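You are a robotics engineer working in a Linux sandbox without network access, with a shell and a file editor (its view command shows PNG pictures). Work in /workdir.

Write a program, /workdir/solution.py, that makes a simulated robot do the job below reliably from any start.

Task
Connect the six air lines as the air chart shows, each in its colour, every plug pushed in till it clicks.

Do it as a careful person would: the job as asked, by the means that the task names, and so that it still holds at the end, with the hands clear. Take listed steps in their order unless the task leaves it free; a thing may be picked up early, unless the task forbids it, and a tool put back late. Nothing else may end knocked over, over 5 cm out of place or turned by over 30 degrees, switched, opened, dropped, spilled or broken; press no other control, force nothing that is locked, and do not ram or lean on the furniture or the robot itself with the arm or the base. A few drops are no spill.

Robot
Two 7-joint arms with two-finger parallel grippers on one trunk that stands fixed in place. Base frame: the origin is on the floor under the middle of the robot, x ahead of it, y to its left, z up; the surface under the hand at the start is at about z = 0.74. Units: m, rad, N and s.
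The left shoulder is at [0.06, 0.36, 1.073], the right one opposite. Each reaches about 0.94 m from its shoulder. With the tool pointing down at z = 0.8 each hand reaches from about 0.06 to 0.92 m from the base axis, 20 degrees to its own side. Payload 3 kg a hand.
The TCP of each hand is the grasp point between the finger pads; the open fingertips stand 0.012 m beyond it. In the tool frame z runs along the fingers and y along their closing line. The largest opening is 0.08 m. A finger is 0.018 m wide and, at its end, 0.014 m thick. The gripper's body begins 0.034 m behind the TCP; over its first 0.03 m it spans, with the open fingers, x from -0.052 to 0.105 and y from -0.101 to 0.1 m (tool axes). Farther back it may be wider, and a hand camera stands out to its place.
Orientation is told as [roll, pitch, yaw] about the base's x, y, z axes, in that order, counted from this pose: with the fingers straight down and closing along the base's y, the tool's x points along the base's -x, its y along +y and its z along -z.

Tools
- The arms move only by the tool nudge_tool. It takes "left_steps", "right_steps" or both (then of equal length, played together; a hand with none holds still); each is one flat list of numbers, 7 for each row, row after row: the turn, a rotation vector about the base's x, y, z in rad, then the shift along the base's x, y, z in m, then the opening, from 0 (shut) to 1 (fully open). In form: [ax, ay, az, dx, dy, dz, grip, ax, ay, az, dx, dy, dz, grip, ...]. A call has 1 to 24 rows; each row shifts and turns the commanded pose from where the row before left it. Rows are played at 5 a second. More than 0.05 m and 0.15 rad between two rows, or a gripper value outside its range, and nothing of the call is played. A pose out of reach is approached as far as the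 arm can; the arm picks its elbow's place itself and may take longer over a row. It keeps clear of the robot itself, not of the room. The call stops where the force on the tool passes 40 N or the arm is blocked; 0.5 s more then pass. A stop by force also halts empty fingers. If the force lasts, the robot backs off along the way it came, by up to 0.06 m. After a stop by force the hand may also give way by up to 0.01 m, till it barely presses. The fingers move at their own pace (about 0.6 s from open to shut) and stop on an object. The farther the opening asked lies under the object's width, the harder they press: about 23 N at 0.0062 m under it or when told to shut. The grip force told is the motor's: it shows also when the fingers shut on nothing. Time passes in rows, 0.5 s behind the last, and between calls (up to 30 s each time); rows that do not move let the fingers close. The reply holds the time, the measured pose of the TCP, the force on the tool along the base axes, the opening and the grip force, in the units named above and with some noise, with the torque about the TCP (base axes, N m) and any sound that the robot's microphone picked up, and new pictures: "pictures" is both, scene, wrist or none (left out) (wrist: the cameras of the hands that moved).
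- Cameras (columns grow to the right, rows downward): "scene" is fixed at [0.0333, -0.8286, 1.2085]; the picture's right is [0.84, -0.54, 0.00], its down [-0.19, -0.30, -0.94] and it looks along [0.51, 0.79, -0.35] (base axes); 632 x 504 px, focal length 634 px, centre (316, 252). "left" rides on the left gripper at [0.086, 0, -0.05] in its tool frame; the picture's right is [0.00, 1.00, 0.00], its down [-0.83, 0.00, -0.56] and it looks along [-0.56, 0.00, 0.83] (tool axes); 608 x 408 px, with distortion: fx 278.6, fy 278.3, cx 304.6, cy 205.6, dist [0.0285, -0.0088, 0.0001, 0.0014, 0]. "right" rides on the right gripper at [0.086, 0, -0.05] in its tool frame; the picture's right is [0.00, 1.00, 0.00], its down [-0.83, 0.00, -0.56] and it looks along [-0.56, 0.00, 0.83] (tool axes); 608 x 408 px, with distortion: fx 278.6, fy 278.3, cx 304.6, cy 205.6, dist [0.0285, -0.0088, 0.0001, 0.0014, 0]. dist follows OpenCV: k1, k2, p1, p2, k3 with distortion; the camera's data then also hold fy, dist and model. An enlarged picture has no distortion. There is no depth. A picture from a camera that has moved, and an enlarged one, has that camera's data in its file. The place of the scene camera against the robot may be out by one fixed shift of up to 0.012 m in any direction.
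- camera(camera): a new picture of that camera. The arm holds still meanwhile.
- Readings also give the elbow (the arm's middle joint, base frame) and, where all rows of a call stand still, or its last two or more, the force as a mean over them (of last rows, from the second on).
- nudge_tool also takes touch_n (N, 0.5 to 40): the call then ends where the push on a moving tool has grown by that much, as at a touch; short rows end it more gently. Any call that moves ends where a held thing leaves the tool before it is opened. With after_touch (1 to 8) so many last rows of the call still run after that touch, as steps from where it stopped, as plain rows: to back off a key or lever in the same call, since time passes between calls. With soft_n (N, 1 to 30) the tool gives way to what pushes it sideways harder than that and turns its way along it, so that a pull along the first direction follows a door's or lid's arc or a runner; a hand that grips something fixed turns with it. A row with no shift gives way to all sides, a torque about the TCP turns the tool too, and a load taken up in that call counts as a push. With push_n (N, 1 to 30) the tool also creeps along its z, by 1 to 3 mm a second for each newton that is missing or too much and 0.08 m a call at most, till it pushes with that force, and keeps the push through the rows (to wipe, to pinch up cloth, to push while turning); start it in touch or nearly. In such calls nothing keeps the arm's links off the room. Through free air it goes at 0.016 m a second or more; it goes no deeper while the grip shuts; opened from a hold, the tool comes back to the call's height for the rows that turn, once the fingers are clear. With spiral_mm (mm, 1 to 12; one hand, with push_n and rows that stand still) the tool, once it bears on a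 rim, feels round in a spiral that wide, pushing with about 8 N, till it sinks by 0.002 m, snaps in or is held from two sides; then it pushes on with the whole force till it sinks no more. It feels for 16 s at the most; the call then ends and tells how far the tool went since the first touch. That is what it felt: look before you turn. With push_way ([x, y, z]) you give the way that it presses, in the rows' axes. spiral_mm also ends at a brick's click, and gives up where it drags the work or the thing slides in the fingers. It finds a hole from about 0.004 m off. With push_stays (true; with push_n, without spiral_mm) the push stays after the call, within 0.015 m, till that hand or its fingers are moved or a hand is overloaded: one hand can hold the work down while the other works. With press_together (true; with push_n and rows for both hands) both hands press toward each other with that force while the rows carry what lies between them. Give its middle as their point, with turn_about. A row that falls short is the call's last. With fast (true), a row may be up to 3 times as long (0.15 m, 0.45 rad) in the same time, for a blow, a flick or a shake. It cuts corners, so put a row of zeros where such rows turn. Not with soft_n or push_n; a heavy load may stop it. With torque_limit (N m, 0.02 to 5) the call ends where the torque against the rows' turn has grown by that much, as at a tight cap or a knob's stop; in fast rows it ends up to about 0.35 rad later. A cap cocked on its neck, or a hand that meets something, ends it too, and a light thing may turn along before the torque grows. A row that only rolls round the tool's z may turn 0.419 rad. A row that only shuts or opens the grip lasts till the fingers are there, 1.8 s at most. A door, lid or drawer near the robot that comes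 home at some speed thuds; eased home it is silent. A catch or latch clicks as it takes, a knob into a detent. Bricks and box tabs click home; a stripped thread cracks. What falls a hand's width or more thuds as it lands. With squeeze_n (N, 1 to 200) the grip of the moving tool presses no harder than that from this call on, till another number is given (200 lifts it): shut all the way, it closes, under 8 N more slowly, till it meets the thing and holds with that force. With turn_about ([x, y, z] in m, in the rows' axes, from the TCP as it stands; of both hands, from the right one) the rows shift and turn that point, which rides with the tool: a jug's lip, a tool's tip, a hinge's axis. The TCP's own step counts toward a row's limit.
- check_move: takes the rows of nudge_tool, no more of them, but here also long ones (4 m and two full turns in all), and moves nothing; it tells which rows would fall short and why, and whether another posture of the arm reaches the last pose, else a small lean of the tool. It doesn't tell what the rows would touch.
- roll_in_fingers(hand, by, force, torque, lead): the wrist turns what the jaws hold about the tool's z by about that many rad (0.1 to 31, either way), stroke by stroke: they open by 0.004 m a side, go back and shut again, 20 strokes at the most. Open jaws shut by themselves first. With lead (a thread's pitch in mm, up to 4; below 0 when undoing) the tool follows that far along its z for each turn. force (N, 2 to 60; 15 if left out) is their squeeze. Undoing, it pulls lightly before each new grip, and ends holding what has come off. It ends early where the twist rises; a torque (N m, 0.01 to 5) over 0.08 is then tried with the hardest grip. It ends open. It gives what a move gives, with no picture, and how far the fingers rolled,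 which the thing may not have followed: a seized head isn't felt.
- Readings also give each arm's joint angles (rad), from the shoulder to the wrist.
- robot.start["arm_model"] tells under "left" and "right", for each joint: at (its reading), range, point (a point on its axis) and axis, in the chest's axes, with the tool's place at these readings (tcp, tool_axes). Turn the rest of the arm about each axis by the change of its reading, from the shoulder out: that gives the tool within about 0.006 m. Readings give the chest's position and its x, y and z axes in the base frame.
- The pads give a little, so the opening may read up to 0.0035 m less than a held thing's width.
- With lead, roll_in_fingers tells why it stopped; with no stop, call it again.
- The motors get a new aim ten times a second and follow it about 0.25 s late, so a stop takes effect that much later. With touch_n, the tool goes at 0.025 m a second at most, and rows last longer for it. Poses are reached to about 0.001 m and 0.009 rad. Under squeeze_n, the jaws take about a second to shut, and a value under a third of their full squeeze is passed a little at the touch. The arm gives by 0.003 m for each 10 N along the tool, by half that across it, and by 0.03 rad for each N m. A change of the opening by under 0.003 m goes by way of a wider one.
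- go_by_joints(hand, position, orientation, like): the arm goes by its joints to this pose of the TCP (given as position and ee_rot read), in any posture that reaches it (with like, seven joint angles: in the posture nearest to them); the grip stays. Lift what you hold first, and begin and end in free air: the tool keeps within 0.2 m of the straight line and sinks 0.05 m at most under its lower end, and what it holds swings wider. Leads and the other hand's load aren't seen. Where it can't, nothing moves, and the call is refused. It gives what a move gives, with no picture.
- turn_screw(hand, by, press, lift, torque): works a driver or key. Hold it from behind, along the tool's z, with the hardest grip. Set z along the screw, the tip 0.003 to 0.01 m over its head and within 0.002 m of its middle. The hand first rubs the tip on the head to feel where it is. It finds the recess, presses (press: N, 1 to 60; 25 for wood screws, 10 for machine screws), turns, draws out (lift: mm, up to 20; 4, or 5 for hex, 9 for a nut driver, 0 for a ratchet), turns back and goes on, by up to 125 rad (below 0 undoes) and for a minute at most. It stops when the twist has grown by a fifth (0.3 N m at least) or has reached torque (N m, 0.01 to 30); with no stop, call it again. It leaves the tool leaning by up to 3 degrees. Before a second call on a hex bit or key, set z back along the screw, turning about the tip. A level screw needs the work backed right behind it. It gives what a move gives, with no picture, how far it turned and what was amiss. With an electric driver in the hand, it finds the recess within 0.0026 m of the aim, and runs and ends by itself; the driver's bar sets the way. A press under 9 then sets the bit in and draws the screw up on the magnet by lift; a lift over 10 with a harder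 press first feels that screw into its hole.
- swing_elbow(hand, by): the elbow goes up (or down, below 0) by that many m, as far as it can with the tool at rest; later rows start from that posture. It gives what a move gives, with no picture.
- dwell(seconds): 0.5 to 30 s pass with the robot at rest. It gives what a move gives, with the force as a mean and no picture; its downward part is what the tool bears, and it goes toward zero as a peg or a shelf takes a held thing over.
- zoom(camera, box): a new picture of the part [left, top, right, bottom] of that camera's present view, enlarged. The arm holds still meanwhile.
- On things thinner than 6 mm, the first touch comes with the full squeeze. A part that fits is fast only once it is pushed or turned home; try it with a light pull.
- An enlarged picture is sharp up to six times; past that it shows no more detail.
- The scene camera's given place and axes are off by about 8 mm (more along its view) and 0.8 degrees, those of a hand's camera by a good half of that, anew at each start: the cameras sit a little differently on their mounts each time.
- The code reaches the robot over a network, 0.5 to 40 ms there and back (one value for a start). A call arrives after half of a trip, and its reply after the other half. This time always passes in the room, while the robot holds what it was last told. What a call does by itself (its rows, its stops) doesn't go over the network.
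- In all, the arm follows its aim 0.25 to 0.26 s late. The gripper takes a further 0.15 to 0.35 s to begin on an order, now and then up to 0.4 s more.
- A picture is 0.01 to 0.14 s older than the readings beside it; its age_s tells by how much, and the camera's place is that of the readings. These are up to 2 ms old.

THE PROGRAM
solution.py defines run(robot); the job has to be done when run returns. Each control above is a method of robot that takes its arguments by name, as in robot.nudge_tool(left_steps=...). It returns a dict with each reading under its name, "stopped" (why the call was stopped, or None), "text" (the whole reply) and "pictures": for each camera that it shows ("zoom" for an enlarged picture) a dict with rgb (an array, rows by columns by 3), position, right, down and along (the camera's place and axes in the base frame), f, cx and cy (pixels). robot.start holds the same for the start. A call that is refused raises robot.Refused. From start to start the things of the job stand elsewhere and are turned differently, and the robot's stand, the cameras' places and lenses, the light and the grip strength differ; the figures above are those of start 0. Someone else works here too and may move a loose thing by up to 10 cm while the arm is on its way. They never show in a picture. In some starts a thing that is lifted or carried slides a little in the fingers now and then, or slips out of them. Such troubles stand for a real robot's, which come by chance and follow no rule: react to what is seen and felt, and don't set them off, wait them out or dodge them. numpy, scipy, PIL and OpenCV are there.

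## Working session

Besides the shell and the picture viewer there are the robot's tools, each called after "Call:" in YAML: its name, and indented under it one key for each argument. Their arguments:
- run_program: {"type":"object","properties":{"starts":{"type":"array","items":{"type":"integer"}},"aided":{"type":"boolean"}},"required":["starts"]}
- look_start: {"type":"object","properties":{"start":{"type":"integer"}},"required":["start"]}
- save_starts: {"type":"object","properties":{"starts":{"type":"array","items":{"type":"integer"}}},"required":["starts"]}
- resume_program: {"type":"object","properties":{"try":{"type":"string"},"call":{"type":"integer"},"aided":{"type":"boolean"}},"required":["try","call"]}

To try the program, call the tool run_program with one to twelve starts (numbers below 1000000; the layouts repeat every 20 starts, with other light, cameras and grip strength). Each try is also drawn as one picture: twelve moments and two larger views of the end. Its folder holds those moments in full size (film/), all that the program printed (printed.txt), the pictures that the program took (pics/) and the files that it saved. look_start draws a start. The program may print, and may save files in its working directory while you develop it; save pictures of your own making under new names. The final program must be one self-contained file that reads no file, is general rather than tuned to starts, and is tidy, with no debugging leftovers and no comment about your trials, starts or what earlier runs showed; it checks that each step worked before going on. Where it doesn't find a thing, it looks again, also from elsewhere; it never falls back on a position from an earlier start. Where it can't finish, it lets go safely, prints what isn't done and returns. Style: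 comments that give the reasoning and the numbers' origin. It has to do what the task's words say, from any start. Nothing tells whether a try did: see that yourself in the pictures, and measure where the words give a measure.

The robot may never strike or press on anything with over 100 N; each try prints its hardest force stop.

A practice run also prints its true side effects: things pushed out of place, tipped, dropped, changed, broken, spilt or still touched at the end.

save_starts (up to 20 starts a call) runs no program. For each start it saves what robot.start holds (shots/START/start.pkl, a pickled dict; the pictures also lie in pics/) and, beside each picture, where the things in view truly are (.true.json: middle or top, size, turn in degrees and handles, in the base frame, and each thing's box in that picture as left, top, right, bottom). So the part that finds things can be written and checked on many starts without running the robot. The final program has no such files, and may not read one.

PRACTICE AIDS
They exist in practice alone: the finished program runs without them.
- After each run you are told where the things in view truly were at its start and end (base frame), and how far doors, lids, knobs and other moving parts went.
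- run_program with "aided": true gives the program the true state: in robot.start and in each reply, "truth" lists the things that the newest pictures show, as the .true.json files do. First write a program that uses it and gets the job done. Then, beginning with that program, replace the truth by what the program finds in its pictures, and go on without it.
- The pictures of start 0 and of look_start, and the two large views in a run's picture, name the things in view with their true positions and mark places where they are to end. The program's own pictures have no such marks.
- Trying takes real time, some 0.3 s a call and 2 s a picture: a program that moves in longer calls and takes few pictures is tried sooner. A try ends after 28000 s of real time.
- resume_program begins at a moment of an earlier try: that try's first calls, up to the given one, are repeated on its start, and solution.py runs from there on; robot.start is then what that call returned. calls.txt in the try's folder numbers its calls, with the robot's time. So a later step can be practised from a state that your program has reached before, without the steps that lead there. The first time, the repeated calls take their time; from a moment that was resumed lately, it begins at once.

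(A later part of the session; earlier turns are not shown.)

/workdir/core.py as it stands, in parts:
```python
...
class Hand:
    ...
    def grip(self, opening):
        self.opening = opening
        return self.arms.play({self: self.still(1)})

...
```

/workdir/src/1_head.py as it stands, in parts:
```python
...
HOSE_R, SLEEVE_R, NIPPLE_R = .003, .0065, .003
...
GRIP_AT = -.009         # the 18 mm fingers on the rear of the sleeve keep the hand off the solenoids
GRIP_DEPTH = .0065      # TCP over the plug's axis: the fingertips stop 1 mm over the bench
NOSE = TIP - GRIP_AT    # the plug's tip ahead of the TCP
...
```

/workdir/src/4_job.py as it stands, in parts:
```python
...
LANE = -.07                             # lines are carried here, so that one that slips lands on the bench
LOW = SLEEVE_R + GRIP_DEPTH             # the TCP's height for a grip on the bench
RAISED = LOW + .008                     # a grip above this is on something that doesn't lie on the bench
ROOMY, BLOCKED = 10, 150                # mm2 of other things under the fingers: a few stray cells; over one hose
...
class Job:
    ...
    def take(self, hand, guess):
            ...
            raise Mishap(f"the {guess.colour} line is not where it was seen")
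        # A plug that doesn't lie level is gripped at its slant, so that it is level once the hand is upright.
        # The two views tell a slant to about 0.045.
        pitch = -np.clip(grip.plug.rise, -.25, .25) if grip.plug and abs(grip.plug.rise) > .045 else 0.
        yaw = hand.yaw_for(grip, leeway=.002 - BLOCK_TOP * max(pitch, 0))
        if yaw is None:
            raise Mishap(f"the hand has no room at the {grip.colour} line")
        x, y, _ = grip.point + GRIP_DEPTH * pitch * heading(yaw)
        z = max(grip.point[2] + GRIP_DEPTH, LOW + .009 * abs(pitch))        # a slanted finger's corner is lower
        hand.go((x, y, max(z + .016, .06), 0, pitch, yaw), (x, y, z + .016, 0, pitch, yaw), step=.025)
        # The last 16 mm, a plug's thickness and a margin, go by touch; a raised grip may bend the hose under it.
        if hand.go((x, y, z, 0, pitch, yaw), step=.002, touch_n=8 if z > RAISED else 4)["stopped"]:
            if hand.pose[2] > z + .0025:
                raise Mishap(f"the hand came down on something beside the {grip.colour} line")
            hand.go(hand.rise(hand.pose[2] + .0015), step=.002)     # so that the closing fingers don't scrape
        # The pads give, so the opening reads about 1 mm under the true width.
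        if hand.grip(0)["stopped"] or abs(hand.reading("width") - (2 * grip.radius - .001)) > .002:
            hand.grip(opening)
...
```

```bash
cd /workdir && grep -h "touch_n': 4}" runs/0{28,29,30,31}_start*/log.txt | cut -c1-260 | head -40; echo; grep -h "took call" runs/0{28,29,30,31}_start*/log.txt | python -c "
import sys,re,numpy as np
z=[];
for l in sys.stdin:
    m=re.search(r'\[(.*)\] w (\S+)',l); v=list(map(float,m.group(1).split())); z.append(v+[float(m.group(2))])
z=np.array(z); print(len(z)); s=z[z[:,6]>.009]; print(len(s), np.percentile(s[:,2],[0,1,5,25,50,75,95,100])); h=z[z[:,6]<.009]; print(len(h), np.percentile(h[:,2],[0,1,5,25,50,75,95,100]))
print(np.percentile(s[:,3],[0,5,50,95,100]), np.percentile(s[:,4],[0,5,50,95,100]))
"; cat src/9_dev.py
```

```text
   call 32 ['stopped in row 9 (left hand): touch; '] {'touch_n': 4} F [-0.6, -0.1, -0.4] w 0.0122 [ -119.8   451.     14.     -2.     -1.  -1575.5]
   call 55 ['stopped in row 8 (right hand): touch; '] {'touch_n': 4} F [-0.9, -0.9, -0.4] w 0.0121 [ -80.3 -350.6   15.8   -2.     3.    -2.7]
   call 91 ['stopped in row 9 (right hand): touch; '] {'touch_n': 4} F [-0.3, 0.0, 0.0] w 0.0124 [  79.7 -457.7   14.2    4.     2.  1575.3]
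   call 23 ['stopped in row 10 (left hand): touch; '] {'touch_n': 4} F [-0.4, -0.4, 0.4] w 0.0121 [122.1 507.9  12.2   3.    2.    0.6]
   call 71 ['stopped in row 9 (left hand): touch; '] {'touch_n': 4} F [-0.1, -0.4, -0.2] w 0.0237 [-108.   213.    11.5   -4.     0.  -876.8]
   call 168 ['stopped in row 8 (right hand): touch; '] {'touch_n': 4} F [-0.3, 0.9, 0.7] w 0.0119 [-110.1 -309.5   14.6   -2.     2.     2.3]
   call 229 ['stopped in row 9 (right hand): touch; '] {'touch_n': 4} F [-0.1, 0.7, -0.1] w 0.0235 [ -68.7 -204.2   11.6    0.     4.  -471.7]
   call 141 ['stopped in row 9 (left hand): touch; '] {'touch_n': 4} F [0.5, -0.1, 1.9] w 0.0121 [-90.3 200.3  16.3   2.   -3.    1.5]
   call 31 ['stopped in row 9 (left hand): touch; '] {'touch_n': 4} F [-1.1, 0.4, -0.6] w 0.012 [-59.9 411.3  15.   -7.   -2.   -6.7]
   call 48 ['stopped in row 8 (left hand): touch; '] {'touch_n': 4} F [0.4, -0.4, -0.1] w 0.012 [   30.1   460.2    14.5    -7.     -1.  -1575.7]
   call 23 ['stopped in row 9 (left hand): touch; '] {'touch_n': 4} F [-0.5, -0.4, -0.2] w 0.0123 [-89.4 539.2  17.1   0.    3.   -0.7]
   call 136 ['stopped in row 5 (left hand): touch; '] {'touch_n': 4} F [-0.5, -0.4, 0.5] w 0.0234 [-90.6 566.3  24.   -3.    2.   60.3]
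   call 148 ['stopped in row 6 (left hand): touch; '] {'touch_n': 4} F [0.0, -0.7, 0.2] w 0.0241 [-80.5 535.7  21.6  -2.   -7.  665.3]
   call 160 ['stopped in row 6 (left hand): touch; '] {'touch_n': 4} F [-0.6, 0.0, 1.0] w 0.0244 [-80.7 537.5  23.2   5.    2.  655.3]
   call 172 ['stopped in row 5 (left hand): touch; '] {'touch_n': 4} F [-0.4, -0.6, -0.2] w 0.0242 [-91.1 567.9  23.2   2.    3.   55.3]
   call 184 ['stopped in row 5 (left hand): touch; '] {'touch_n': 4} F [0.1, 0.3, -0.2] w 0.0242 [-90.7 569.3  21.1  -2.    2.   53.3]
   call 23 ['stopped in row 9 (left hand): touch; '] {'touch_n': 4} F [-0.5, -0.2, -0.2] w 0.0118 [-100.1  510.9   15.8    3.    -4.     0.7]
   call 75 ['stopped in row 8 (left hand): touch; '] {'touch_n': 4} F [-0.9, -0.2, 1.0] w 0.0118 [-110.   469.6   17.2    7.     5.     2.7]
   call 92 ['stopped in row 9 (left hand): touch; '] {'touch_n': 4} F [-0.2, 0.2, 1.5] w 0.0122 [   70.1   459.7    13.4     0.      0.  -1568.3]
   call 197 ['stopped in row 9 (right hand): touch; '] {'touch_n': 4} F [-0.1, -0.2, 0.0] w 0.0118 [ -59.6 -439.8   14.3    0.     2.    -2.3]
   call 275 ['stopped in row 8 (right hand): touch; '] {'touch_n': 4} F [0.0, 1.3, 1.4] w 0.0238 [-110.2 -274.    12.8    5.     4.  -963.3]
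   call 22 ['stopped in row 10 (left hand): touch; '] {'touch_n': 4} F [-0.3, -0.8, 0.7] w 0.0119 [ -9.4 508.6  13.7   5.    3.    0.3]
   call 191 ['stopped in row 9 (right hand): touch; '] {'touch_n': 4} F [-0.2, -0.3, 1.7] w 0.0239 [-125.9 -114.7   17.2    5.     0.  -187.7]
   call 210 ['stopped in row 9 (right hand): touch; '] {'touch_n': 4} F [0.1, 0.1, 0.9] w 0.0118 [-101.1 -469.4   14.9    7.     5.    -7.7]
   call 23 ['stopped in row 9 (left hand): touch; '] {'touch_n': 4} F [1.2, 0.1, 1.4] w 0.0121 [-109.3  540.1   17.2   -3.     4.    -2.5]
   call 194 ['stopped in row 8 (right hand): touch; '] {'touch_n': 4} F [-0.4, 0.6, -0.1] w 0.0239 [ -65.2 -207.1   12.1    2.     0.  -479.7]
   call 94 ['stopped in row 9 (left hand): touch; '] {'touch_n': 4} F [0.2, -0.3, 1.4] w 0.0244 [ -57.7  231.2   12.1   -3.     3.  -402.8]
   call 230 ['stopped in row 9 (right hand): touch; '] {'touch_n': 4} F [-0.6, -1.0, -0.2] w 0.0243 [-150.1  -97.2   11.7   -7.     0.   208.3]
   call 22 ['stopped in row 9 (left hand): touch; '] {'touch_n': 4} F [-0.4, -0.2, 1.7] w 0.012 [-89.1 540.7  17.3   2.   -5.    2.3]
   call 136 ['stopped in row 6 (left hand): touch; '] {'touch_n': 4} F [-0.2, -0.9, 0.3] w 0.0243 [-108.2  567.4   22.8    2.    -5.    74.3]
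   call 149 ['stopped in row 4 (left hand): touch; '] {'touch_n': 4} F [0.1, -1.5, 0.3] w 0.0236 [-96.1 537.8  23.8  -5.   -2.  650.3]
   call 23 ['stopped in row 9 (left hand): touch; '] {'touch_n': 4} F [0.1, 0.0, 0.2] w 0.0114 [-60.9 499.8  13.6  -5.    5.   -6. ]
   call 165 ['stopped in row 8 (right hand): touch; '] {'touch_n': 4} F [0.5, -0.5, -0.3] w 0.0117 [-110.8 -460.8   14.3    4.     2.    -2.3]
   call 194 ['stopped in row 9 (right hand): touch; '] {'touch_n': 4} F [-0.8, 0.2, -0.2] w 0.024 [ -60.2 -200.3   11.9    0.     2.  -388.3]
   call 22 ['stopped in row 8 (left hand): touch; '] {'touch_n': 4} F [0.1, -0.1, 1.3] w 0.0119 [-100.2  500.1   13.8    2.     0.    -1.2]
   call 193 ['stopped in row 9 (right hand): touch; '] {'touch_n': 4} F [0.1, -0.8, 0.8] w 0.0244 [ -62.8 -200.6   11.7   -2.     0.  -411.5]
   call 138 ['stopped in row 9 (left hand): touch; '] {'touch_n': 4} F [-0.4, 0.3, 0.1] w 0.0121 [ 90.7 508.6  12.7   0.    2.    1.9]
   call 267 ['stopped in row 8 (right hand): touch; '] {'touch_n': 4} F [-0.4, -0.2, -0.1] w 0.0241 [-100.4 -222.4   12.3   -3.     3.  -803.7]
   call 231 ['stopped in row 9 (right hand): touch; '] {'touch_n': 4} F [1.0, 0.2, 0.9] w 0.0053 [-165.8 -197.2   15.     2.     0.  2009.6]
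   call 55 ['stopped in row 10 (right hand): touch; '] {'touch_n': 4} F [0.1, 0.4, 1.0] w 0.0121 [ -59.9 -350.    14.     3.    -2.    -3.8]

795
759 [10.9 11.5 12.  12.5 13.1 13.7 14.6 22.7]
36 [12.1   12.135 12.2   12.7   13.25  13.8   18.125 26.5  ]
[-9. -5.  0.  5.  9.] [-168.   -7.    0.    5.   78.]
# ======== development wrapper ========
import pickle, traceback, time as _time
_log = open('log.txt', 'w')
_run = run
_T = {}
_dump = []
DEV = dict(inhand=False, offset=0., drops=0.)
def L(*a):
    print(*[np.round(x, 4) if isinstance(x, (np.ndarray, float)) else x for x in a], file=_log, flush=True)
np.set_printoptions(suppress=True, linewidth=200)
def _truth(h, near, radius):
    """true plugs near a pose, relative to it (mm) in its heading"""
    out = []
    for t in _T.get('truth', []):
        if 'plug' in t['name']:
            c = np.array(t['centre']) - h.calibration[:3]; c[:2] = turned(c[:2], -h.calibration[3]); c -= near[:3]
            if np.linalg.norm(c) < radius:
                c[:2] = turned(c[:2], -near[5])
                out.append((t['name'][0], (c * 1000).round(1).tolist(), round((t['yaw'] + 90 - np.degrees(near[5]) + 180) % 360 - 180), t['tilt'] - 90))
    return out
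def _pack(v):
    d = dict(v.data); d['rgb'] = cv2.imencode('.jpg', np.asarray(d['rgb'], np.uint8)[:, :, ::-1], [cv2.IMWRITE_JPEG_QUALITY, 97, cv2.IMWRITE_JPEG_SAMPLING_FACTOR, cv2.IMWRITE_JPEG_SAMPLING_FACTOR_444])[1]
    return dict(data=d, cal=v.hand.calibration.copy(), tint=v.hand.bench_tint, side=v.hand.side)
class _Robot:
    def __init__(s, r): s.r = r; s.start = r.start; s.Refused = r.Refused; s.n = 0; s.job = None
    def inject(s, kw):
        for h in s.job.hands:
            key = h.side + '_steps'
            if key in kw and h.holding and h.reading('gripper_force') > 5 and kw[key][-1] == 0 and h.pose[2] + sum(kw[key][5::7]) > .045 and h.pose[0] < -.05 or False:
                if s.rng.uniform() < DEV['drops'] and not {'push_n', 'soft_n'} & set(kw):
                    k = s.rng.integers(1, len(kw[key]) // 7 + 1); s.n += 2
                    s.r.nudge_tool(**{key: kw[key][:7 * k]})
                    s.r.nudge_tool(**{key: [0] * 6 + [.25]})
                    r = s.r.nudge_tool(**{key: [0] * 7}); r['stopped'] = 'injected slip'; s.job.arms.readings = r
                    L('   INJECT', s.n, (h.pose * 1000).round(), r.get('heard'))
                    return r
    def __getattr__(s, name):
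        def call(**kw):
            s.n += 1
            r = s.inject(kw) if name == 'nudge_tool' and DEV['drops'] else None
            r = r or getattr(s.r, name)(**kw)
            _T['text'] = r['text']
            if 'left_joint angles' in r:
                q = np.array([r['left_joint angles'], r['right_joint angles']]); _T.setdefault('q', []).append(q)
                if name == 'go_by_joints': L('   UNWIND', s.n, kw['hand'], _T['q'][-2].round(1).tolist(), q.round(1).tolist(), r['stopped'])
            if 'truth' in r and r.get('pictures'): _T['truth'] = r['truth']
            extra = [l.split('the commanded pose')[0].replace('the force on the tool changed by as much as was asked', 'touch').replace('it sank and bears again, or is held from two sides', 'sank').replace('tool went since the first touch', 'went') for l in r['text'].split('\n') if not l.startswith(('left', 'right', 'chest', 'time', 'picture', 'stops so'))]
            if name == 'nudge_tool' and (extra or 'push_n' in kw or 'soft_n' in kw):
                side = 'left' if 'left_steps' in kw else 'right'
                h = getattr(s.job, side); s.job.arms.readings = r
                L('   call', s.n, extra, {k: v for k, v in kw.items() if k.endswith('_n')}, 'F', r[side + '_contact_force'], 'w', r[side + '_width'], (h.pose * 1000).round(1))
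            return r
        return call
def _wrap(cls, name, pre=None, post=None):
    f = getattr(cls, name) if cls else globals()[name]
    def g(*a, **k):
        if pre: pre(*a, **k)
        r = f(*a, **k)
        if post: post(r, *a, **k)
        return r
    if cls: setattr(cls, name, g)
    else: globals()[name] = g
def _P(p): return None if p is None else (p.colour[0], (p.centre * 1000).round(1).tolist(), round(float(np.degrees(p.yaw))), round(float(np.degrees(p.rise))), round(float(p.misfit), 3))
def run(robot):
    rb = _Robot(robot)
    rng = np.random.default_rng(int(abs(sum(robot.start['left_position']) + sum(robot.start['right_contact_force'])) * 1e4))
    rb.rng = rng
    _wrap(Job, '__init__', post=lambda r, j, *a: setattr(rb, 'job', j))
    _wrap(None, 'find_row', post=lambda r, v: (L('row', r and np.array(r)), _dump.append(('row', [_pack(x) for x in v]))))
    _wrap(None, 'calibrate', post=lambda r, h, v: (L('cal', h.side, r, h.calibration), _dump.append(('cal', [_pack(x) for x in v]))))
    def looked(s, j, *a):
        _dump.append(('scene', [_pack(v) for v in s.views], dict(j.filled), rb.n))
        L('LOOK call', rb.n, 't', j.arms.readings['time_s'], 'dump', len(_dump) - 1, 'shown', s.plugs_shown, 'in', len(j.filled), ' | '.join(l.colour[0] + ('' if l.loose else '*') + ''.join('(%d,%d,%d)' % (p.centre[0] * 1000, p.centre[1] * 1000, np.degrees(p.yaw)) for p in l.plugs if not p.port) + ''.join('<' + o.colour[0] for o in l.under) for l in s.lines if not all(p.port for p in l.plugs) or len(l.plugs) < 2))
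    _wrap(Job, 'look', post=looked)
    def located(r, v, g):
        r, g = r and r.plug, g.plug
        t = _truth(v[0].hand, upright((r or g).centre, (r or g).yaw), .03)
        _dump.append(('plug', [_pack(x) for x in v], g.colour, g.pose, t))
        L('  located', _P(r), 'dump', len(_dump) - 1, t)
    _wrap(None, 'locate_sleeve', post=located)
    def inhand(tag, j, h):
        t = ''
        if DEV['inhand']:
            r = rb.camera(camera=h.side); t = _truth(h, h.pose, .04)
            _dump.append(('inhand', [_pack(View(r['pictures'][h.side], h))], h.pose, t, tag))
        L('  ' + tag, 'call', rb.n, h.side, (h.pose * 1000).round(1), 'w', h.reading('width'), t, 'dump', len(_dump) - 1)
    _wrap(Job, 'take', post=lambda r, j, h, *a, **k: inhand('took', j, h))
    _wrap(Job, 'insert', pre=lambda j, h, *a, **k: inhand('insert', j, h))
    _insert = Job.insert
    def insert(j, h, port, colour, height, *a):
        o = DEV['offset'] * rng.uniform(0, 1) * heading(rng.uniform(0, 7))[:2]
        if DEV['offset']: L('  offset', o * 1000)
        y = PORT_Y[port]; PORT_Y[port] = y + o[0]
        try: return _insert(j, h, port, colour, height + o[1], *a)
        finally: PORT_Y[port] = y
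    Job.insert = insert
    _wrap(None, 'locate_hose', post=lambda r, v, g: (_dump.append(('hose', [_pack(x) for x in v], g.colour, g.point, g.yaw)), L('  hose', g.colour, g.point, g.yaw, g.back, r and np.r_[r.point, r.yaw], 'dump', len(_dump) - 1)))
    _wrap(Job, 'draw_back', pre=lambda *a: L('  draw_back'))
    _wrap(Job, 'lay_line', pre=lambda j, h, s: L('  lay', s[[0, 1, 5]]))
    _wrap(Mishap, '__init__', pre=lambda s, m: L('MISHAP call', rb.n, m[:160], '\n      ', _T.get('text', '').replace('\n', ' | ')[:900]))
    if DEV.get('resume'):
        def survey(j):
            for h, (c, t) in zip(j.hands, DEV['resume'][0]):
                h.calibration, h.bench_tint = np.array(c), np.array(t, np.float32)
                h.home = [.2, -.35, 0, 2.3, 0, 1.1, 0]
            j.filled = dict(DEV['resume'][1])
        Job.survey = survey
    if DEV.get('snaps'):
        def snap(tag, j, h):
            if j.drawing:
                d = rb.start['pictures']['scene']; p = h.calibration[:3] + [-.08, .2 * h.outward, .02] - d['position']
                u, v = d['f'] * np.array([p @ d['right'], p @ d['down']]) / (p @ d['along']) + [d['cx'], d['cy']]
                r = rb.zoom(camera='scene', box=[int(u - 100), int(v - 75), int(u + 100), int(v + 75)])
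                cv2.imwrite('z%03d_%s.jpg' % (rb.n, tag), r['pictures']['zoom']['rgb'][:, :, ::-1])
        Job.drawing = False
        _wrap(Job, 'draw_back', pre=lambda j, *a: setattr(j, 'drawing', True))
        _wrap(Job, 'look', pre=lambda j, *a: setattr(j, 'drawing', False))
        _wrap(Job, 'set_down', pre=lambda j, h, *a: snap('towed', j, h))
        def tow(j, hand, *poses):
            for k, p in enumerate(poses):
                _tow(j, hand, p)
                if k in (2, 3, 4): snap('w%d' % k, j, hand)
        _tow = Job.tow; Job.tow = lambda j, h, *p: tow(j, h, *p) if j.drawing and len(p) > 2 else _tow(j, h, *p)
        _wrap(Job, 'withdraw', pre=lambda j, h: snap('open', j, h), post=lambda r, j, h: snap('up', j, h))
    if DEV.get('only'):
        _done = Job.done
        Job.done = lambda j, row: CHART.index(row) not in DEV['only'] or _done(j, row)
    if DEV.get('second'):
        _second, count = Job.connect_second, {}
        def second(j, hand, grip, port):
            count[port] = count.get(port, 0) + 1
            if count[port] > DEV['second'].get(port, 0): return _second(j, hand, grip, port)
            height = j.take_plug(hand, grip)
            pose, x = hand.pose, -NOSE - .012
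            way = [upright(pose, pose[5], .05), upright((min(pose[0], x - .02), pose[1], .08)), upright((x - .01, PORT_Y[port], .08)), upright((x, PORT_Y[port], height))]
            u = rng.uniform(DEV.get("u", 1.3), 3); k = int(u)
            j.tow(hand, *way[:k + 1], way[k] + (u - k) * (way[k + 1] - way[k]))
            L('   INJECT', port, u, (hand.pose * 1000).round())
            hand.grip(.02); hand.grip(0)
            raise Mishap('injected')
        Job.connect_second = second
    t0 = _time.time()
    try:
        _run(rb)
    except Exception:
        L(traceback.format_exc()); print('EXC', traceback.format_exc()[-300:])
    q = np.array(_T['q']); L('joints min', q.min(0).round(1).tolist(), 'max', q.max(0).round(1).tolist())
    L('real', round(_time.time() - t0), 'cpu', round(_time.process_time()))
    pickle.dump(_dump, open('dump.pkl', 'wb'))
```

```bash
cd /workdir && cp -r src src_before_clearance && python - <<'P'
import re
def sub(path, a, b):
    s = open(path).read(); assert s.count(a) == 1, (path, a, s.count(a)); open(path, 'w').write(s.replace(a, b))
sub('src/1_head.py', "GRIP_DEPTH = .0065      # TCP over the plug's axis: the fingertips stop 1 mm over the bench",
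    "GRIP_DEPTH = .0075      # TCP over the plug's axis: the fingertips stop 2 mm over the bench")
sub('src/4_job.py', "LOW = SLEEVE_R + GRIP_DEPTH             # the TCP's height for a grip on the bench\nRAISED = LOW + .008 ",
    "LOW = SLEEVE_R + GRIP_DEPTH             # the TCP's height for a grip on a plug that lies on the bench\nRAISED = LOW + .007 ")
sub('src/4_job.py', "        z = max(grip.point[2] + GRIP_DEPTH, LOW + .009 * abs(pitch))        # a slanted finger's corner is lower\n",
    "        # A slanted finger's corner is lower; at a hose the fingertips must go 1 mm deeper to get under its middle.\n"
    "        z = max(grip.point[2] + GRIP_DEPTH, LOW + .009 * abs(pitch) if grip.plug else LOW - .001)\n")
P
grep -n "LOW\b" src/4_job.py; ./build.sh ""
```

```text
4:LOW = SLEEVE_R + GRIP_DEPTH             # the TCP's height for a grip on a plug that lies on the bench
5:RAISED = LOW + .007                     # a grip above this is on something that doesn't lie on the bench
160:        z = max(grip.point[2] + GRIP_DEPTH, LOW + .009 * abs(pitch) if grip.plug else LOW - .001)
204:        hand.go(upright(pose, pose[5], LOW + .001), step=.002, touch_n=4)
428:            hand.go(upright(hand.pose, hand.pose[5], LOW), step=.005, touch_n=4)
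```

Call:
run_program:
  starts: [220,221,222,223,224,225,226,227,228,229,230,231]

```text
start 220: the program ran to its end; ended at 738 s after 293 calls; force stops 0; side effects: none; picture: runs/032_start220/film.png
truly, at the start (base frame, m): blue air line middle [0.315, 0.012, 0.744]; blue air plug middle [0.413, 0.034, 0.747], turned -104.0 degrees; blue air plug middle [0.391, -0.054, 0.747], turned -104.0 degrees; red air line middle [0.518, 0.391, 0.744]; red air plug middle [0.617, 0.407, 0.747], turned -108.0 degrees; red air plug middle [0.59, 0.321, 0.747], turned -107.0 degrees; green air line middle [0.415, 0.139, 0.744]; green air plug middle [0.499, 0.194, 0.747], turned -84.0 degrees; green air plug middle [0.508, 0.104, 0.747], turned -84.0 degrees; red air line middle [0.342, -0.308, 0.746]; red air plug middle [0.434, -0.272, 0.747], turned -94.0 degrees; red air plug middle [0.427, -0.353, 0.747], turned -90.0 degrees; green air line middle [0.408, -0.326, 0.744]; green air plug middle [0.509, -0.327, 0.747], turned -118.0 degrees; green air plug middle [0.466, -0.407, 0.747], turned -117.0 degrees; yellow air line middle [0.345, -0.184, 0.744]
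truly, at the end (base frame, m): blue air line middle [0.453, 0.21, 0.77]; blue air plug middle [0.542, 0.25, 0.776], turned -90.0 degrees; blue air plug middle [0.542, 0.169, 0.776], turned -90.0 degrees; red air line middle [0.454, 0.082, 0.768]; red air plug middle [0.542, 0.135, 0.776], turned -90.0 degrees; red air plug middle [0.542, 0.029, 0.776], turned -90.0 degrees; green air line middle [0.454, 0.043, 0.77]; green air plug middle [0.542, 0.101, 0.776], turned -90.0 degrees; green air plug middle [0.542, -0.015, 0.776], turned -90.0 degrees; red air line middle [0.458, -0.26, 0.767]; red air plug middle [0.542, -0.185, 0.776], turned -89.0 degrees; red air plug middle [0.542, -0.335, 0.776], turned -91.0 degrees; green air line middle [0.452, -0.265, 0.771]; green air plug middle [0.542, -0.229, 0.776], turned -90.0 degrees; green air plug middle [0.542, -0.301, 0.776], turned -90.0 degrees; yellow air line middle [0.453, -0.409, 0.769]
All six lines are connected.

start 221: the program ran to its end; ended at 849 s after 327 calls; force stops 0; side effects: none; picture: runs/032_start221/film.png
truly, at the start (base frame, m): blue air line middle [0.42, 0.014, 0.748]; blue air plug middle [0.473, 0.094, 0.747], turned -59.0 degrees; blue air plug middle [0.508, 0.043, 0.747], turned -45.0 degrees; red air line middle [0.437, 0.398, 0.744]; red air plug middle [0.503, 0.474, 0.747], turned -68.0 degrees; red air plug middle [0.537, 0.39, 0.747], turned -68.0 degrees; green air line middle [0.458, 0.166, 0.744]; green air plug middle [0.507, 0.251, 0.747], turned -55.0 degrees; green air plug middle [0.56, 0.177, 0.747], turned -55.0 degrees; red air line middle [0.434, -0.097, 0.748]; red air plug middle [0.531, -0.069, 0.747], turned -101.0 degrees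; red air plug middle [0.511, -0.158, 0.747], turned -101.0 degrees; green air line middle [0.352, -0.258, 0.743]; green air plug middle [0.441, -0.211, 0.747], turned -89.0 degrees; green air plug middle [0.442, -0.301, 0.747], turned -89.0 degrees; yellow air line middle [0.362, -0.051, 0.745]
truly, at the end (base frame, m): blue air line middle [0.503, 0.31, 0.768]; blue air plug middle [0.592, 0.35, 0.776], turned -90.0 degrees; blue air plug middle [0.592, 0.269, 0.775], turned -90.0 degrees; red air line middle [0.504, 0.182, 0.767]; red air plug middle [0.592, 0.235, 0.776], turned -90.0 degrees; red air plug middle [0.592, 0.129, 0.776], turned -90.0 degrees; green air line middle [0.504, 0.146, 0.77]; green air plug middle [0.592, 0.201, 0.776], turned -90.0 degrees; green air plug middle [0.592, 0.085, 0.776], turned -90.0 degrees; red air line middle [0.508, -0.16, 0.77]; red air plug middle [0.592, -0.085, 0.776], turned -89.0 degrees; red air plug middle [0.592, -0.235, 0.776], turned -90.0 degrees; green air line middle [0.502, -0.165, 0.773]; green air plug middle [0.592, -0.129, 0.776], turned -90.0 degrees; green air plug middle [0.592, -0.201, 0.776], turned -90.0 degrees; yellow air line middle [0.503, -0.309, 0.769]
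All six lines are connected.

start 222: the program ran to its end; ended at 787 s after 309 calls; force stops 0; side effects: none; picture: runs/032_start222/film.png
truly, at the start (base frame, m): blue air line middle [0.513, 0.108, 0.744]; blue air plug middle [0.599, 0.16, 0.747], turned -86.0 degrees; blue air plug middle [0.606, 0.07, 0.747], turned -86.0 degrees; red air line middle [0.545, 0.487, 0.744]; red air plug middle [0.641, 0.513, 0.747], turned -102.0 degrees; red air plug middle [0.623, 0.425, 0.747], turned -101.0 degrees; green air line middle [0.43, 0.385, 0.744]; green air plug middle [0.53, 0.398, 0.747], turned -110.0 degrees; green air plug middle [0.499, 0.313, 0.747], turned -110.0 degrees; red air line middle [0.403, -0.057, 0.743]; red air plug middle [0.499, -0.028, 0.748], turned -100.0 degrees; red air plug middle [0.483, -0.118, 0.747], turned -101.0 degrees; green air line middle [0.509, -0.224, 0.744]; green air plug middle [0.59, -0.165, 0.747], turned -81.0 degrees; green air plug middle [0.604, -0.254, 0.747], turned -81.0 degrees; yellow air line middle [0.513, -0.04, 0.744]
truly, at the end (base frame, m): blue air line middle [0.553, 0.36, 0.77]; blue air plug middle [0.642, 0.4, 0.776], turned -90.0 degrees; blue air plug middle [0.642, 0.319, 0.776], turned -90.0 degrees; red air line middle [0.554, 0.233, 0.766]; red air plug middle [0.642, 0.285, 0.776], turned -90.0 degrees; red air plug middle [0.642, 0.179, 0.776], turned -90.0 degrees; green air line middle [0.554, 0.194, 0.77]; green air plug middle [0.642, 0.251, 0.776], turned -90.0 degrees; green air plug middle [0.642, 0.135, 0.776], turned -91.0 degrees; red air line middle [0.558, -0.11, 0.768]; red air plug middle [0.642, -0.035, 0.776], turned -89.0 degrees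; red air plug middle [0.642, -0.185, 0.776], turned -91.0 degrees; green air line middle [0.552, -0.115, 0.772]; green air plug middle [0.642, -0.079, 0.776], turned -90.0 degrees; green air plug middle [0.642, -0.151, 0.776], turned -90.0 degrees; yellow air line middle [0.553, -0.259, 0.77]
All six lines are connected.

start 223: the program ran to its end; ended at 680 s after 274 calls; force stops 0; side effects: none; picture: runs/032_start223/film.png
truly, at the start (base frame, m): blue air line middle [0.376, -0.017, 0.746]; blue air plug middle [0.44, 0.059, 0.747], turned -67.0 degrees; blue air plug middle [0.475, -0.021, 0.747], turned -66.0 degrees; red air line middle [0.439, 0.401, 0.744]; red air plug middle [0.53, 0.441, 0.747], turned -93.0 degrees; red air plug middle [0.526, 0.351, 0.747], turned -93.0 degrees; green air line middle [0.455, 0.246, 0.744]; green air plug middle [0.554, 0.263, 0.747], turned -107.0 degrees; green air plug middle [0.527, 0.177, 0.747], turned -107.0 degrees; red air line middle [0.423, -0.216, 0.744]; red air plug middle [0.522, -0.231, 0.747], turned -126.0 degrees; red air plug middle [0.47, -0.305, 0.747], turned -126.0 degrees; green air line middle [0.465, -0.396, 0.744]; green air plug middle [0.559, -0.359, 0.747], turned -96.0 degrees; green air plug middle [0.55, -0.449, 0.747], turned -96.0 degrees; yellow air line middle [0.475, -0.034, 0.744]
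truly, at the end (base frame, m): blue air line middle [0.503, 0.26, 0.769]; blue air plug middle [0.592, 0.3, 0.776], turned -90.0 degrees; blue air plug middle [0.592, 0.219, 0.776], turned -89.0 degrees; red air line middle [0.504, 0.132, 0.767]; red air plug middle [0.592, 0.185, 0.776], turned -90.0 degrees; red air plug middle [0.592, 0.079, 0.776], turned -90.0 degrees; green air line middle [0.504, 0.093, 0.769]; green air plug middle [0.592, 0.151, 0.776], turned -90.0 degrees; green air plug middle [0.592, 0.035, 0.776], turned -90.0 degrees; red air line middle [0.508, -0.21, 0.767]; red air plug middle [0.592, -0.135, 0.776], turned -89.0 degrees; red air plug middle [0.592, -0.285, 0.776], turned -91.0 degrees; green air line middle [0.502, -0.215, 0.77]; green air plug middle [0.592, -0.179, 0.776], turned -90.0 degrees; green air plug middle [0.592, -0.251, 0.776], turned -90.0 degrees; yellow air line middle [0.503, -0.359, 0.769]
All six lines are connected.

start 224: the program ran to its end; ended at 801 s after 312 calls; force stops 0; side effects: none; picture: runs/032_start224/film.png
truly, at the start (base frame, m): blue air line middle [0.392, 0.096, 0.743]; blue air plug middle [0.479, 0.147, 0.747], turned -86.0 degrees; blue air plug middle [0.484, 0.057, 0.747], turned -86.0 degrees; red air line middle [0.538, 0.354, 0.744]; red air plug middle [0.636, 0.373, 0.747], turned -106.0 degrees; red air plug middle [0.612, 0.287, 0.747], turned -106.0 degrees; green air line middle [0.522, 0.129, 0.75]; green air plug middle [0.618, 0.154, 0.747], turned -102.0 degrees; green air plug middle [0.599, 0.066, 0.747], turned -102.0 degrees; red air line middle [0.505, -0.162, 0.751]; red air plug middle [0.576, -0.222, 0.748], turned -158.0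 degrees; red air plug middle [0.516, -0.259, 0.747], turned -148.0 degrees; green air line middle [0.417, -0.371, 0.744]; green air plug middle [0.513, -0.341, 0.747], turned -100.0 degrees; green air plug middle [0.498, -0.43, 0.747], turned -100.0 degrees; yellow air line middle [0.492, -0.13, 0.744]
truly, at the end (base frame, m): blue air line middle [0.553, 0.26, 0.769]; blue air plug middle [0.642, 0.3, 0.776], turned -90.0 degrees; blue air plug middle [0.642, 0.219, 0.776], turned -90.0 degrees; red air line middle [0.554, 0.133, 0.769]; red air plug middle [0.642, 0.185, 0.776], turned -90.0 degrees; red air plug middle [0.642, 0.079, 0.776], turned -90.0 degrees; green air line middle [0.555, 0.093, 0.775]; green air plug middle [0.642, 0.151, 0.776], turned -90.0 degrees; green air plug middle [0.642, 0.035, 0.776], turned -90.0 degrees; red air line middle [0.558, -0.21, 0.768]; red air plug middle [0.642, -0.135, 0.776], turned -89.0 degrees; red air plug middle [0.642, -0.285, 0.776], turned -91.0 degrees; green air line middle [0.552, -0.215, 0.771]; green air plug middle [0.642, -0.179, 0.776], turned -90.0 degrees; green air plug middle [0.642, -0.251, 0.776], turned -90.0 degrees; yellow air line middle [0.553, -0.359, 0.769]
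All six lines are connected.

start 225: the program ran to its end; ended at 688 s after 275 calls; force stops 0; side effects: none; picture: runs/032_start225/film.png
truly, at the start (base frame, m): blue air line middle [0.318, 0.029, 0.744]; blue air plug middle [0.401, 0.084, 0.747], turned -83.0 degrees; blue air plug middle [0.412, -0.006, 0.747], turned -83.0 degrees; red air line middle [0.406, 0.384, 0.744]; red air plug middle [0.506, 0.378, 0.747], turned -120.0 degrees; red air plug middle [0.461, 0.3, 0.747], turned -120.0 degrees; green air line middle [0.396, 0.186, 0.744]; green air plug middle [0.479, 0.242, 0.747], turned -83.0 degrees; green air plug middle [0.49, 0.152, 0.747], turned -83.0 degrees; red air line middle [0.365, -0.222, 0.744]; red air plug middle [0.452, -0.174, 0.747], turned -88.0 degrees; red air plug middle [0.455, -0.264, 0.747], turned -88.0 degrees; green air line middle [0.413, -0.494, 0.744]; green air plug middle [0.492, -0.432, 0.747], turned -79.0 degrees; green air plug middle [0.509, -0.521, 0.747], turned -79.0 degrees; yellow air line middle [0.434, -0.114, 0.744]
truly, at the end (base frame, m): blue air line middle [0.453, 0.21, 0.768]; blue air plug middle [0.542, 0.25, 0.776], turned -90.0 degrees; blue air plug middle [0.542, 0.169, 0.775], turned -90.0 degrees; red air line middle [0.454, 0.083, 0.765]; red air plug middle [0.542, 0.135, 0.776], turned -90.0 degrees; red air plug middle [0.542, 0.029, 0.775], turned -90.0 degrees; green air line middle [0.454, 0.044, 0.768]; green air plug middle [0.542, 0.101, 0.776], turned -90.0 degrees; green air plug middle [0.542, -0.015, 0.776], turned -90.0 degrees; red air line middle [0.458, -0.26, 0.767]; red air plug middle [0.542, -0.185, 0.776], turned -89.0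 degrees; red air plug middle [0.542, -0.335, 0.776], turned -90.0 degrees; green air line middle [0.452, -0.265, 0.771]; green air plug middle [0.542, -0.229, 0.776], turned -90.0 degrees; green air plug middle [0.542, -0.301, 0.776], turned -90.0 degrees; yellow air line middle [0.453, -0.409, 0.769]
All six lines are connected.

start 226: the program ran to its end; ended at 801 s after 314 calls; force stops 0; side effects: none; picture: runs/032_start226/film.png
truly, at the start (base frame, m): blue air line middle [0.279, 0.044, 0.746]; blue air plug middle [0.371, 0.062, 0.747], turned -105.0 degrees; blue air plug middle [0.365, 0.011, 0.747], turned -84.0 degrees; red air line middle [0.381, 0.288, 0.744]; red air plug middle [0.48, 0.302, 0.747], turned -109.0 degrees; red air plug middle [0.452, 0.217, 0.747], turned -109.0 degrees; green air line middle [0.329, 0.095, 0.744]; green air plug middle [0.421, 0.134, 0.747], turned -94.0 degrees; green air plug middle [0.415, 0.044, 0.747], turned -94.0 degrees; red air line middle [0.319, -0.342, 0.744]; red air plug middle [0.373, -0.258, 0.747], turned -59.0 degrees; red air plug middle [0.419, -0.335, 0.747], turned -59.0 degrees; green air line middle [0.301, -0.49, 0.744]; green air plug middle [0.357, -0.407, 0.747], turned -61.0 degrees; green air plug middle [0.4, -0.486, 0.747], turned -61.0 degrees; yellow air line middle [0.406, -0.069, 0.744]
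truly, at the end (base frame, m): blue air line middle [0.403, 0.21, 0.768]; blue air plug middle [0.492, 0.25, 0.776], turned -90.0 degrees; blue air plug middle [0.492, 0.169, 0.775], turned -89.0 degrees; red air line middle [0.404, 0.082, 0.768]; red air plug middle [0.492, 0.135, 0.776], turned -90.0 degrees; red air plug middle [0.492, 0.029, 0.776], turned -90.0 degrees; green air line middle [0.404, 0.043, 0.77]; green air plug middle [0.492, 0.101, 0.776], turned -90.0 degrees; green air plug middle [0.492, -0.015, 0.776], turned -90.0 degrees; red air line middle [0.408, -0.26, 0.767]; red air plug middle [0.492, -0.185, 0.776], turned -89.0 degrees; red air plug middle [0.492, -0.335, 0.775], turned -91.0 degrees; green air line middle [0.402, -0.265, 0.77]; green air plug middle [0.492, -0.229, 0.776], turned -90.0 degrees; green air plug middle [0.492, -0.301, 0.776], turned -90.0 degrees; yellow air line middle [0.403, -0.409, 0.769]
Trying again: the bores do not show clearly.
All six lines are connected.

start 227: the program ran to its end; ended at 710 s after 279 calls; force stops 0; side effects: none; picture: runs/032_start227/film.png
truly, at the start (base frame, m): blue air line middle [0.432, 0.138, 0.744]; blue air plug middle [0.526, 0.17, 0.747], turned -98.0 degrees; blue air plug middle [0.514, 0.081, 0.747], turned -98.0 degrees; red air line middle [0.593, 0.538, 0.744]; red air plug middle [0.691, 0.553, 0.747], turned -108.0 degrees; red air plug middle [0.664, 0.467, 0.747], turned -108.0 degrees; green air line middle [0.51, 0.258, 0.744]; green air plug middle [0.596, 0.309, 0.747], turned -86.0 degrees; green air plug middle [0.602, 0.219, 0.747], turned -86.0 degrees; red air line middle [0.464, -0.094, 0.744]; red air plug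 middle [0.535, -0.025, 0.747], turned -73.0 degrees; red air plug middle [0.562, -0.111, 0.747], turned -72.0 degrees; green air line middle [0.392, -0.229, 0.741]; green air plug middle [0.491, -0.236, 0.747], turned -121.0 degrees; green air plug middle [0.445, -0.313, 0.747], turned -120.0 degrees; yellow air line middle [0.53, 0.108, 0.748]
truly, at the end (base frame, m): blue air line middle [0.553, 0.36, 0.768]; blue air plug middle [0.642, 0.4, 0.776], turned -90.0 degrees; blue air plug middle [0.642, 0.319, 0.776], turned -89.0 degrees; red air line middle [0.554, 0.233, 0.767]; red air plug middle [0.642, 0.285, 0.776], turned -90.0 degrees; red air plug middle [0.642, 0.179, 0.775], turned -90.0 degrees; green air line middle [0.554, 0.193, 0.769]; green air plug middle [0.642, 0.251, 0.776], turned -89.0 degrees; green air plug middle [0.642, 0.135, 0.776], turned -90.0 degrees; red air line middle [0.558, -0.11, 0.767]; red air plug middle [0.642, -0.035, 0.776], turned -89.0 degrees; red air plug middle [0.642, -0.185, 0.776], turned -91.0 degrees; green air line middle [0.552, -0.115, 0.77]; green air plug middle [0.642, -0.079, 0.776], turned -90.0 degrees; green air plug middle [0.642, -0.151, 0.776], turned -90.0 degrees; yellow air line middle [0.553, -0.26, 0.775]
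All six lines are connected.

start 228: the program ran to its end; ended at 739 s after 292 calls; force stops 0; side effects: none; picture: runs/032_start228/film.png
truly, at the start (base frame, m): blue air line middle [0.434, 0.019, 0.744]; blue air plug middle [0.488, 0.103, 0.747], turned -59.0 degrees; blue air plug middle [0.534, 0.026, 0.747], turned -59.0 degrees; red air line middle [0.511, 0.453, 0.744]; red air plug middle [0.611, 0.451, 0.747], turned -118.0 degrees; red air plug middle [0.569, 0.371, 0.747], turned -118.0 degrees; green air line middle [0.442, 0.254, 0.744]; green air plug middle [0.5, 0.336, 0.747], turned -62.0 degrees; green air plug middle [0.542, 0.256, 0.747], turned -62.0 degrees; red air line middle [0.45, -0.242, 0.744]; red air plug middle [0.508, -0.161, 0.747], turned -62.0 degrees; red air plug middle [0.55, -0.241, 0.747], turned -62.0 degrees; green air line middle [0.49, -0.333, 0.744]; green air plug middle [0.59, -0.328, 0.747], turned -114.0 degrees; green air plug middle [0.554, -0.41, 0.747], turned -114.0 degrees; yellow air line middle [0.521, 0.057, 0.749]
truly, at the end (base frame, m): blue air line middle [0.553, 0.31, 0.77]; blue air plug middle [0.642, 0.35, 0.776], turned -90.0 degrees; blue air plug middle [0.642, 0.269, 0.776], turned -90.0 degrees; red air line middle [0.554, 0.183, 0.765]; red air plug middle [0.642, 0.235, 0.776], turned -90.0 degrees; red air plug middle [0.642, 0.129, 0.776], turned -90.0 degrees; green air line middle [0.554, 0.143, 0.769]; green air plug middle [0.642, 0.201, 0.776], turned -90.0 degrees; green air plug middle [0.642, 0.085, 0.776], turned -90.0 degrees; red air line middle [0.558, -0.16, 0.768]; red air plug middle [0.642, -0.085, 0.776], turned -89.0 degrees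; red air plug middle [0.642, -0.235, 0.776], turned -90.0 degrees; green air line middle [0.552, -0.165, 0.771]; green air plug middle [0.642, -0.129, 0.776], turned -90.0 degrees; green air plug middle [0.642, -0.201, 0.776], turned -90.0 degrees; yellow air line middle [0.553, -0.315, 0.775]
All six lines are connected.

start 229: the program ran to its end; ended at 719 s after 287 calls; force stops 0; side effects: none; picture: runs/032_start229/film.png
truly, at the start (base frame, m): blue air line middle [0.489, -0.066, 0.744]; blue air plug middle [0.565, -0.002, 0.747], turned -77.0 degrees; blue air plug middle [0.586, -0.09, 0.747], turned -77.0 degrees; red air line middle [0.634, 0.403, 0.744]; red air plug middle [0.733, 0.414, 0.747], turned -110.0 degrees; red air plug middle [0.703, 0.329, 0.747], turned -110.0 degrees; green air line middle [0.461, 0.198, 0.744]; green air plug middle [0.553, 0.236, 0.747], turned -94.0 degrees; green air plug middle [0.546, 0.146, 0.747], turned -94.0 degrees; red air line middle [0.463, -0.333, 0.744]; red air plug middle [0.527, -0.257, 0.747], turned -67.0 degrees; red air plug middle [0.563, -0.339, 0.747], turned -66.0 degrees; green air line middle [0.495, -0.435, 0.744]; green air plug middle [0.586, -0.393, 0.747], turned -92.0 degrees; green air plug middle [0.582, -0.483, 0.747], turned -92.0 degrees; yellow air line middle [0.556, -0.168, 0.744]
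truly, at the end (base frame, m): blue air line middle [0.603, 0.209, 0.769]; blue air plug middle [0.692, 0.25, 0.776], turned -90.0 degrees; blue air plug middle [0.692, 0.169, 0.776], turned -89.0 degrees; red air line middle [0.604, 0.082, 0.767]; red air plug middle [0.692, 0.135, 0.776], turned -90.0 degrees; red air plug middle [0.692, 0.029, 0.776], turned -90.0 degrees; green air line middle [0.604, 0.043, 0.77]; green air plug middle [0.692, 0.101, 0.776], turned -89.0 degrees; green air plug middle [0.692, -0.015, 0.776], turned -90.0 degrees; red air line middle [0.608, -0.26, 0.767]; red air plug middle [0.692, -0.186, 0.776], turned -89.0 degrees; red air plug middle [0.692, -0.335, 0.776], turned -91.0 degrees; green air line middle [0.602, -0.265, 0.77]; green air plug middle [0.692, -0.229, 0.776], turned -90.0 degrees; green air plug middle [0.692, -0.301, 0.776], turned -90.0 degrees; yellow air line middle [0.603, -0.409, 0.767]
All six lines are connected.

start 230: the program ran to its end; ended at 852 s after 325 calls; force stops 0; side effects: none; picture: runs/032_start230/film.png
truly, at the start (base frame, m): blue air line middle [0.326, 0.041, 0.745]; blue air plug middle [0.42, 0.073, 0.747], turned -98.0 degrees; blue air plug middle [0.41, -0.007, 0.747], turned -92.0 degrees; red air line middle [0.451, 0.424, 0.744]; red air plug middle [0.55, 0.411, 0.747], turned -124.0 degrees; red air plug middle [0.5, 0.336, 0.747], turned -124.0 degrees; green air line middle [0.422, 0.106, 0.744]; green air plug middle [0.517, 0.142, 0.747], turned -96.0 degrees; green air plug middle [0.504, 0.052, 0.747], turned -96.0 degrees; red air line middle [0.406, -0.186, 0.744]; red air plug middle [0.482, -0.121, 0.747], turned -76.0 degrees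; red air plug middle [0.504, -0.208, 0.747], turned -76.0 degrees; green air line middle [0.353, -0.415, 0.744]; green air plug middle [0.448, -0.382, 0.747], turned -98.0 degrees; green air plug middle [0.435, -0.472, 0.747], turned -98.0 degrees; yellow air line middle [0.356, -0.108, 0.746]
truly, at the end (base frame, m): blue air line middle [0.453, 0.26, 0.768]; blue air plug middle [0.542, 0.3, 0.776], turned -90.0 degrees; blue air plug middle [0.542, 0.219, 0.776], turned -90.0 degrees; red air line middle [0.454, 0.132, 0.768]; red air plug middle [0.542, 0.185, 0.776], turned -90.0 degrees; red air plug middle [0.542, 0.079, 0.776], turned -90.0 degrees; green air line middle [0.454, 0.093, 0.77]; green air plug middle [0.542, 0.151, 0.776], turned -89.0 degrees; green air plug middle [0.542, 0.035, 0.776], turned -90.0 degrees; red air line middle [0.458, -0.21, 0.767]; red air plug middle [0.542, -0.135, 0.776], turned -89.0 degrees; red air plug middle [0.542, -0.285, 0.776], turned -90.0 degrees; green air line middle [0.452, -0.215, 0.771]; green air plug middle [0.542, -0.179, 0.776], turned -90.0 degrees; green air plug middle [0.542, -0.251, 0.776], turned -90.0 degrees; yellow air line middle [0.452, -0.359, 0.77]
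All six lines are connected.

start 231: the program ran to its end; ended at 734 s after 290 calls; force stops 0; side effects: none; picture: runs/032_start231/film.png
truly, at the start (base frame, m): blue air line middle [0.353, 0.103, 0.744]; blue air plug middle [0.453, 0.097, 0.747], turned -121.0 degrees; blue air plug middle [0.407, 0.019, 0.747], turned -120.0 degrees; red air line middle [0.401, 0.245, 0.744]; red air plug middle [0.48, 0.305, 0.747], turned -79.0 degrees; red air plug middle [0.498, 0.217, 0.747], turned -80.0 degrees; green air line middle [0.426, 0.218, 0.746]; green air plug middle [0.51, 0.27, 0.747], turned -86.0 degrees; green air plug middle [0.521, 0.181, 0.747], turned -86.0 degrees; red air line middle [0.409, -0.199, 0.744]; red air plug middle [0.501, -0.161, 0.747], turned -94.0 degrees; red air plug middle [0.494, -0.25, 0.747], turned -94.0 degrees; green air line middle [0.338, -0.401, 0.744]; green air plug middle [0.414, -0.335, 0.747], turned -76.0 degrees; green air plug middle [0.436, -0.422, 0.747], turned -76.0 degrees; yellow air line middle [0.421, -0.034, 0.75]
truly, at the end (base frame, m): blue air line middle [0.453, 0.311, 0.768]; blue air plug middle [0.542, 0.35, 0.776], turned -90.0 degrees; blue air plug middle [0.542, 0.269, 0.775], turned -90.0 degrees; red air line middle [0.454, 0.183, 0.767]; red air plug middle [0.542, 0.235, 0.776], turned -91.0 degrees; red air plug middle [0.542, 0.129, 0.776], turned -90.0 degrees; green air line middle [0.454, 0.143, 0.77]; green air plug middle [0.542, 0.201, 0.776], turned -90.0 degrees; green air plug middle [0.542, 0.085, 0.776], turned -90.0 degrees; red air line middle [0.458, -0.16, 0.767]; red air plug middle [0.542, -0.085, 0.776], turned -89.0 degrees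; red air plug middle [0.542, -0.235, 0.776], turned -90.0 degrees; green air line middle [0.452, -0.164, 0.771]; green air plug middle [0.542, -0.129, 0.776], turned -90.0 degrees; green air plug middle [0.542, -0.201, 0.776], turned -90.0 degrees; yellow air line middle [0.453, -0.316, 0.777]
All six lines are connected.
```

```bash
cd /workdir; head -12 runs/032_start226/log.txt | cut -c1-400; echo; grep -h "touch_n': 4}" runs/032_start*/log.txt | grep -v "w 0.01[12]" | cut -c1-200; grep -c MISHAP runs/032_start*/log.txt; cat dev/lib.py
```

```text
row [ 0.54 -0.01 -0.1 ]
cal left False [ 0.54 -0.01  0.74 -0.1   0.    0.    0.    0.    0.    0.  ]
MISHAP call 9 the bores do not show clearly 
       time_s: 27.9 | left_position: [0.5134, 0.2173, 0.9992] | left_ee_rot: [0.171, -0.171, -0.555] | left_contact_force: [-0.4, 0.0, 0.0] | left_ft_torque: [0.0, 0.07, 0.0] | left_width: 0.0041 | left_gripper_force: 0.1 | left_joint angles: [0.272, -0.197, 0.054, 2.557, -0.213, 0.588, -0.047] | left_elbow: [0.0781, 0.3512, 1.3979] | right_position: [0.4675, -0.2228, 1.0016] | right_ee_rot: [0.18
row [ 0.52 -0.1   0.  ]
cal left True [ 0.5032 -0.0996  0.741  -0.0023  0.0031  0.0002 -0.0092  0.0038  0.0007  0.0011]
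cal right True [ 0.5029 -0.0999  0.7405 -0.0034  0.0029  0.0032  0.0072  0.005  -0.0086  0.0019]
LOOK call 20 t 67.6 dump 5 shown 12 in 0 r(-23,402,-19)(-51,316,-18) | r(-130,-158,29)(-83,-235,30) | g(-145,-307,28)(-102,-386,28) | g(-82,233,-4)(-88,143,-4)<b | b(-131,161,-13)(-136,110,5) | y(1,23,-32)(-43,-54,-31)
  located ('r', [-51.6, 317.1, 5.5], -18, 0, 0.001) dump 6 []
  took call 26 left [ -59.4  320.3   14.8   -7.     2.  -318.7] w 0.0123  dump 6
  lay [-0.06  0.41  0.  ]
LOOK call 36 t 112.4 dump 7 shown 12 in 0 r(-48,494,-2)(-51,409,0) | r(-129,-158,29)(-83,-235,30) | g(-145,-307,28)(-102,-386,29) | g(-82,233,-4)(-88,143,-4)<b | b(-131,161,-14)(-136,111,5) | y(1,25,-30)(-43,-53,-32)

   call 244 ['stopped in row 9 (right hand): touch; '] {'touch_n': 4} F [0.5, -0.1, -0.8] w 0.024 [-109.1 -309.9   12.3    0.     5.    -8. ]
runs/032_start220/log.txt:0
runs/032_start221/log.txt:0
runs/032_start222/log.txt:0
runs/032_start223/log.txt:0
runs/032_start224/log.txt:0
runs/032_start225/log.txt:0
runs/032_start226/log.txt:1
runs/032_start227/log.txt:0
runs/032_start228/log.txt:0
runs/032_start229/log.txt:0
runs/032_start230/log.txt:0
runs/032_start231/log.txt:0
import sys,pickle,glob,time; sys.path.insert(0,'/workdir')
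from core import *
np.set_printoptions(precision=4,suppress=True,linewidth=170)
class H:
    def __init__(s,cal,tint=None,side=None): s.calibration=np.array(cal,float); s.bench_tint=tint; s.side=side
def unpack(d): return View({**d['data'],'rgb':cv2.imdecode(d['data']['rgb'],1)[:,:,::-1]},H(d['cal'],d['tint'],d['side']))
def img(d): return cv2.imdecode(d['data']['rgb'],1)
def load(n,s='*'): return pickle.load(open(glob.glob(f'/workdir/runs/{int(n):03d}_start{s}/dump.pkl')[0],'rb'))
def scene(e): return Scene([unpack(v) for v in e[1]],e[2])
def draw(s,scale=1.0,yr=(.66,-.66),marks=True):
    cells=grid(np.arange(.2,-.34,-.001/scale),np.arange(yr[0],yr[1],-.001/scale),[HOSE_R])[:,:,0]
    im=np.nan_to_num(np.where(cells[...,1:2]>0,*(v.colours(cells) for v in s.views)))[:,:,::-1].astype(np.uint8).copy()
    px=lambda p:(int((yr[0]-p[1])*1000*scale),int((.2-p[0])*1000*scale))
    for l in s.lines if marks else []:
        for p in l.course[::3]: cv2.circle(im,px(p),0,(255,255,255),-1)
        for k,p in enumerate(l.plugs):
            if p.port: continue
            cv2.line(im,px(p.at(0)),px(p.at(.04)),(255,0,255) if k else (255,255,0),1);cv2.putText(im,'%d'%(p.misfit*100),px(p.at(.045)),0,.35,(0,0,0))
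        if l.under: cv2.putText(im,l.colour[0]+'<'+''.join(o.colour[0] for o in l.under),px(l.course.mean(0)),0,.45,(0,0,0),1)
    return im
```

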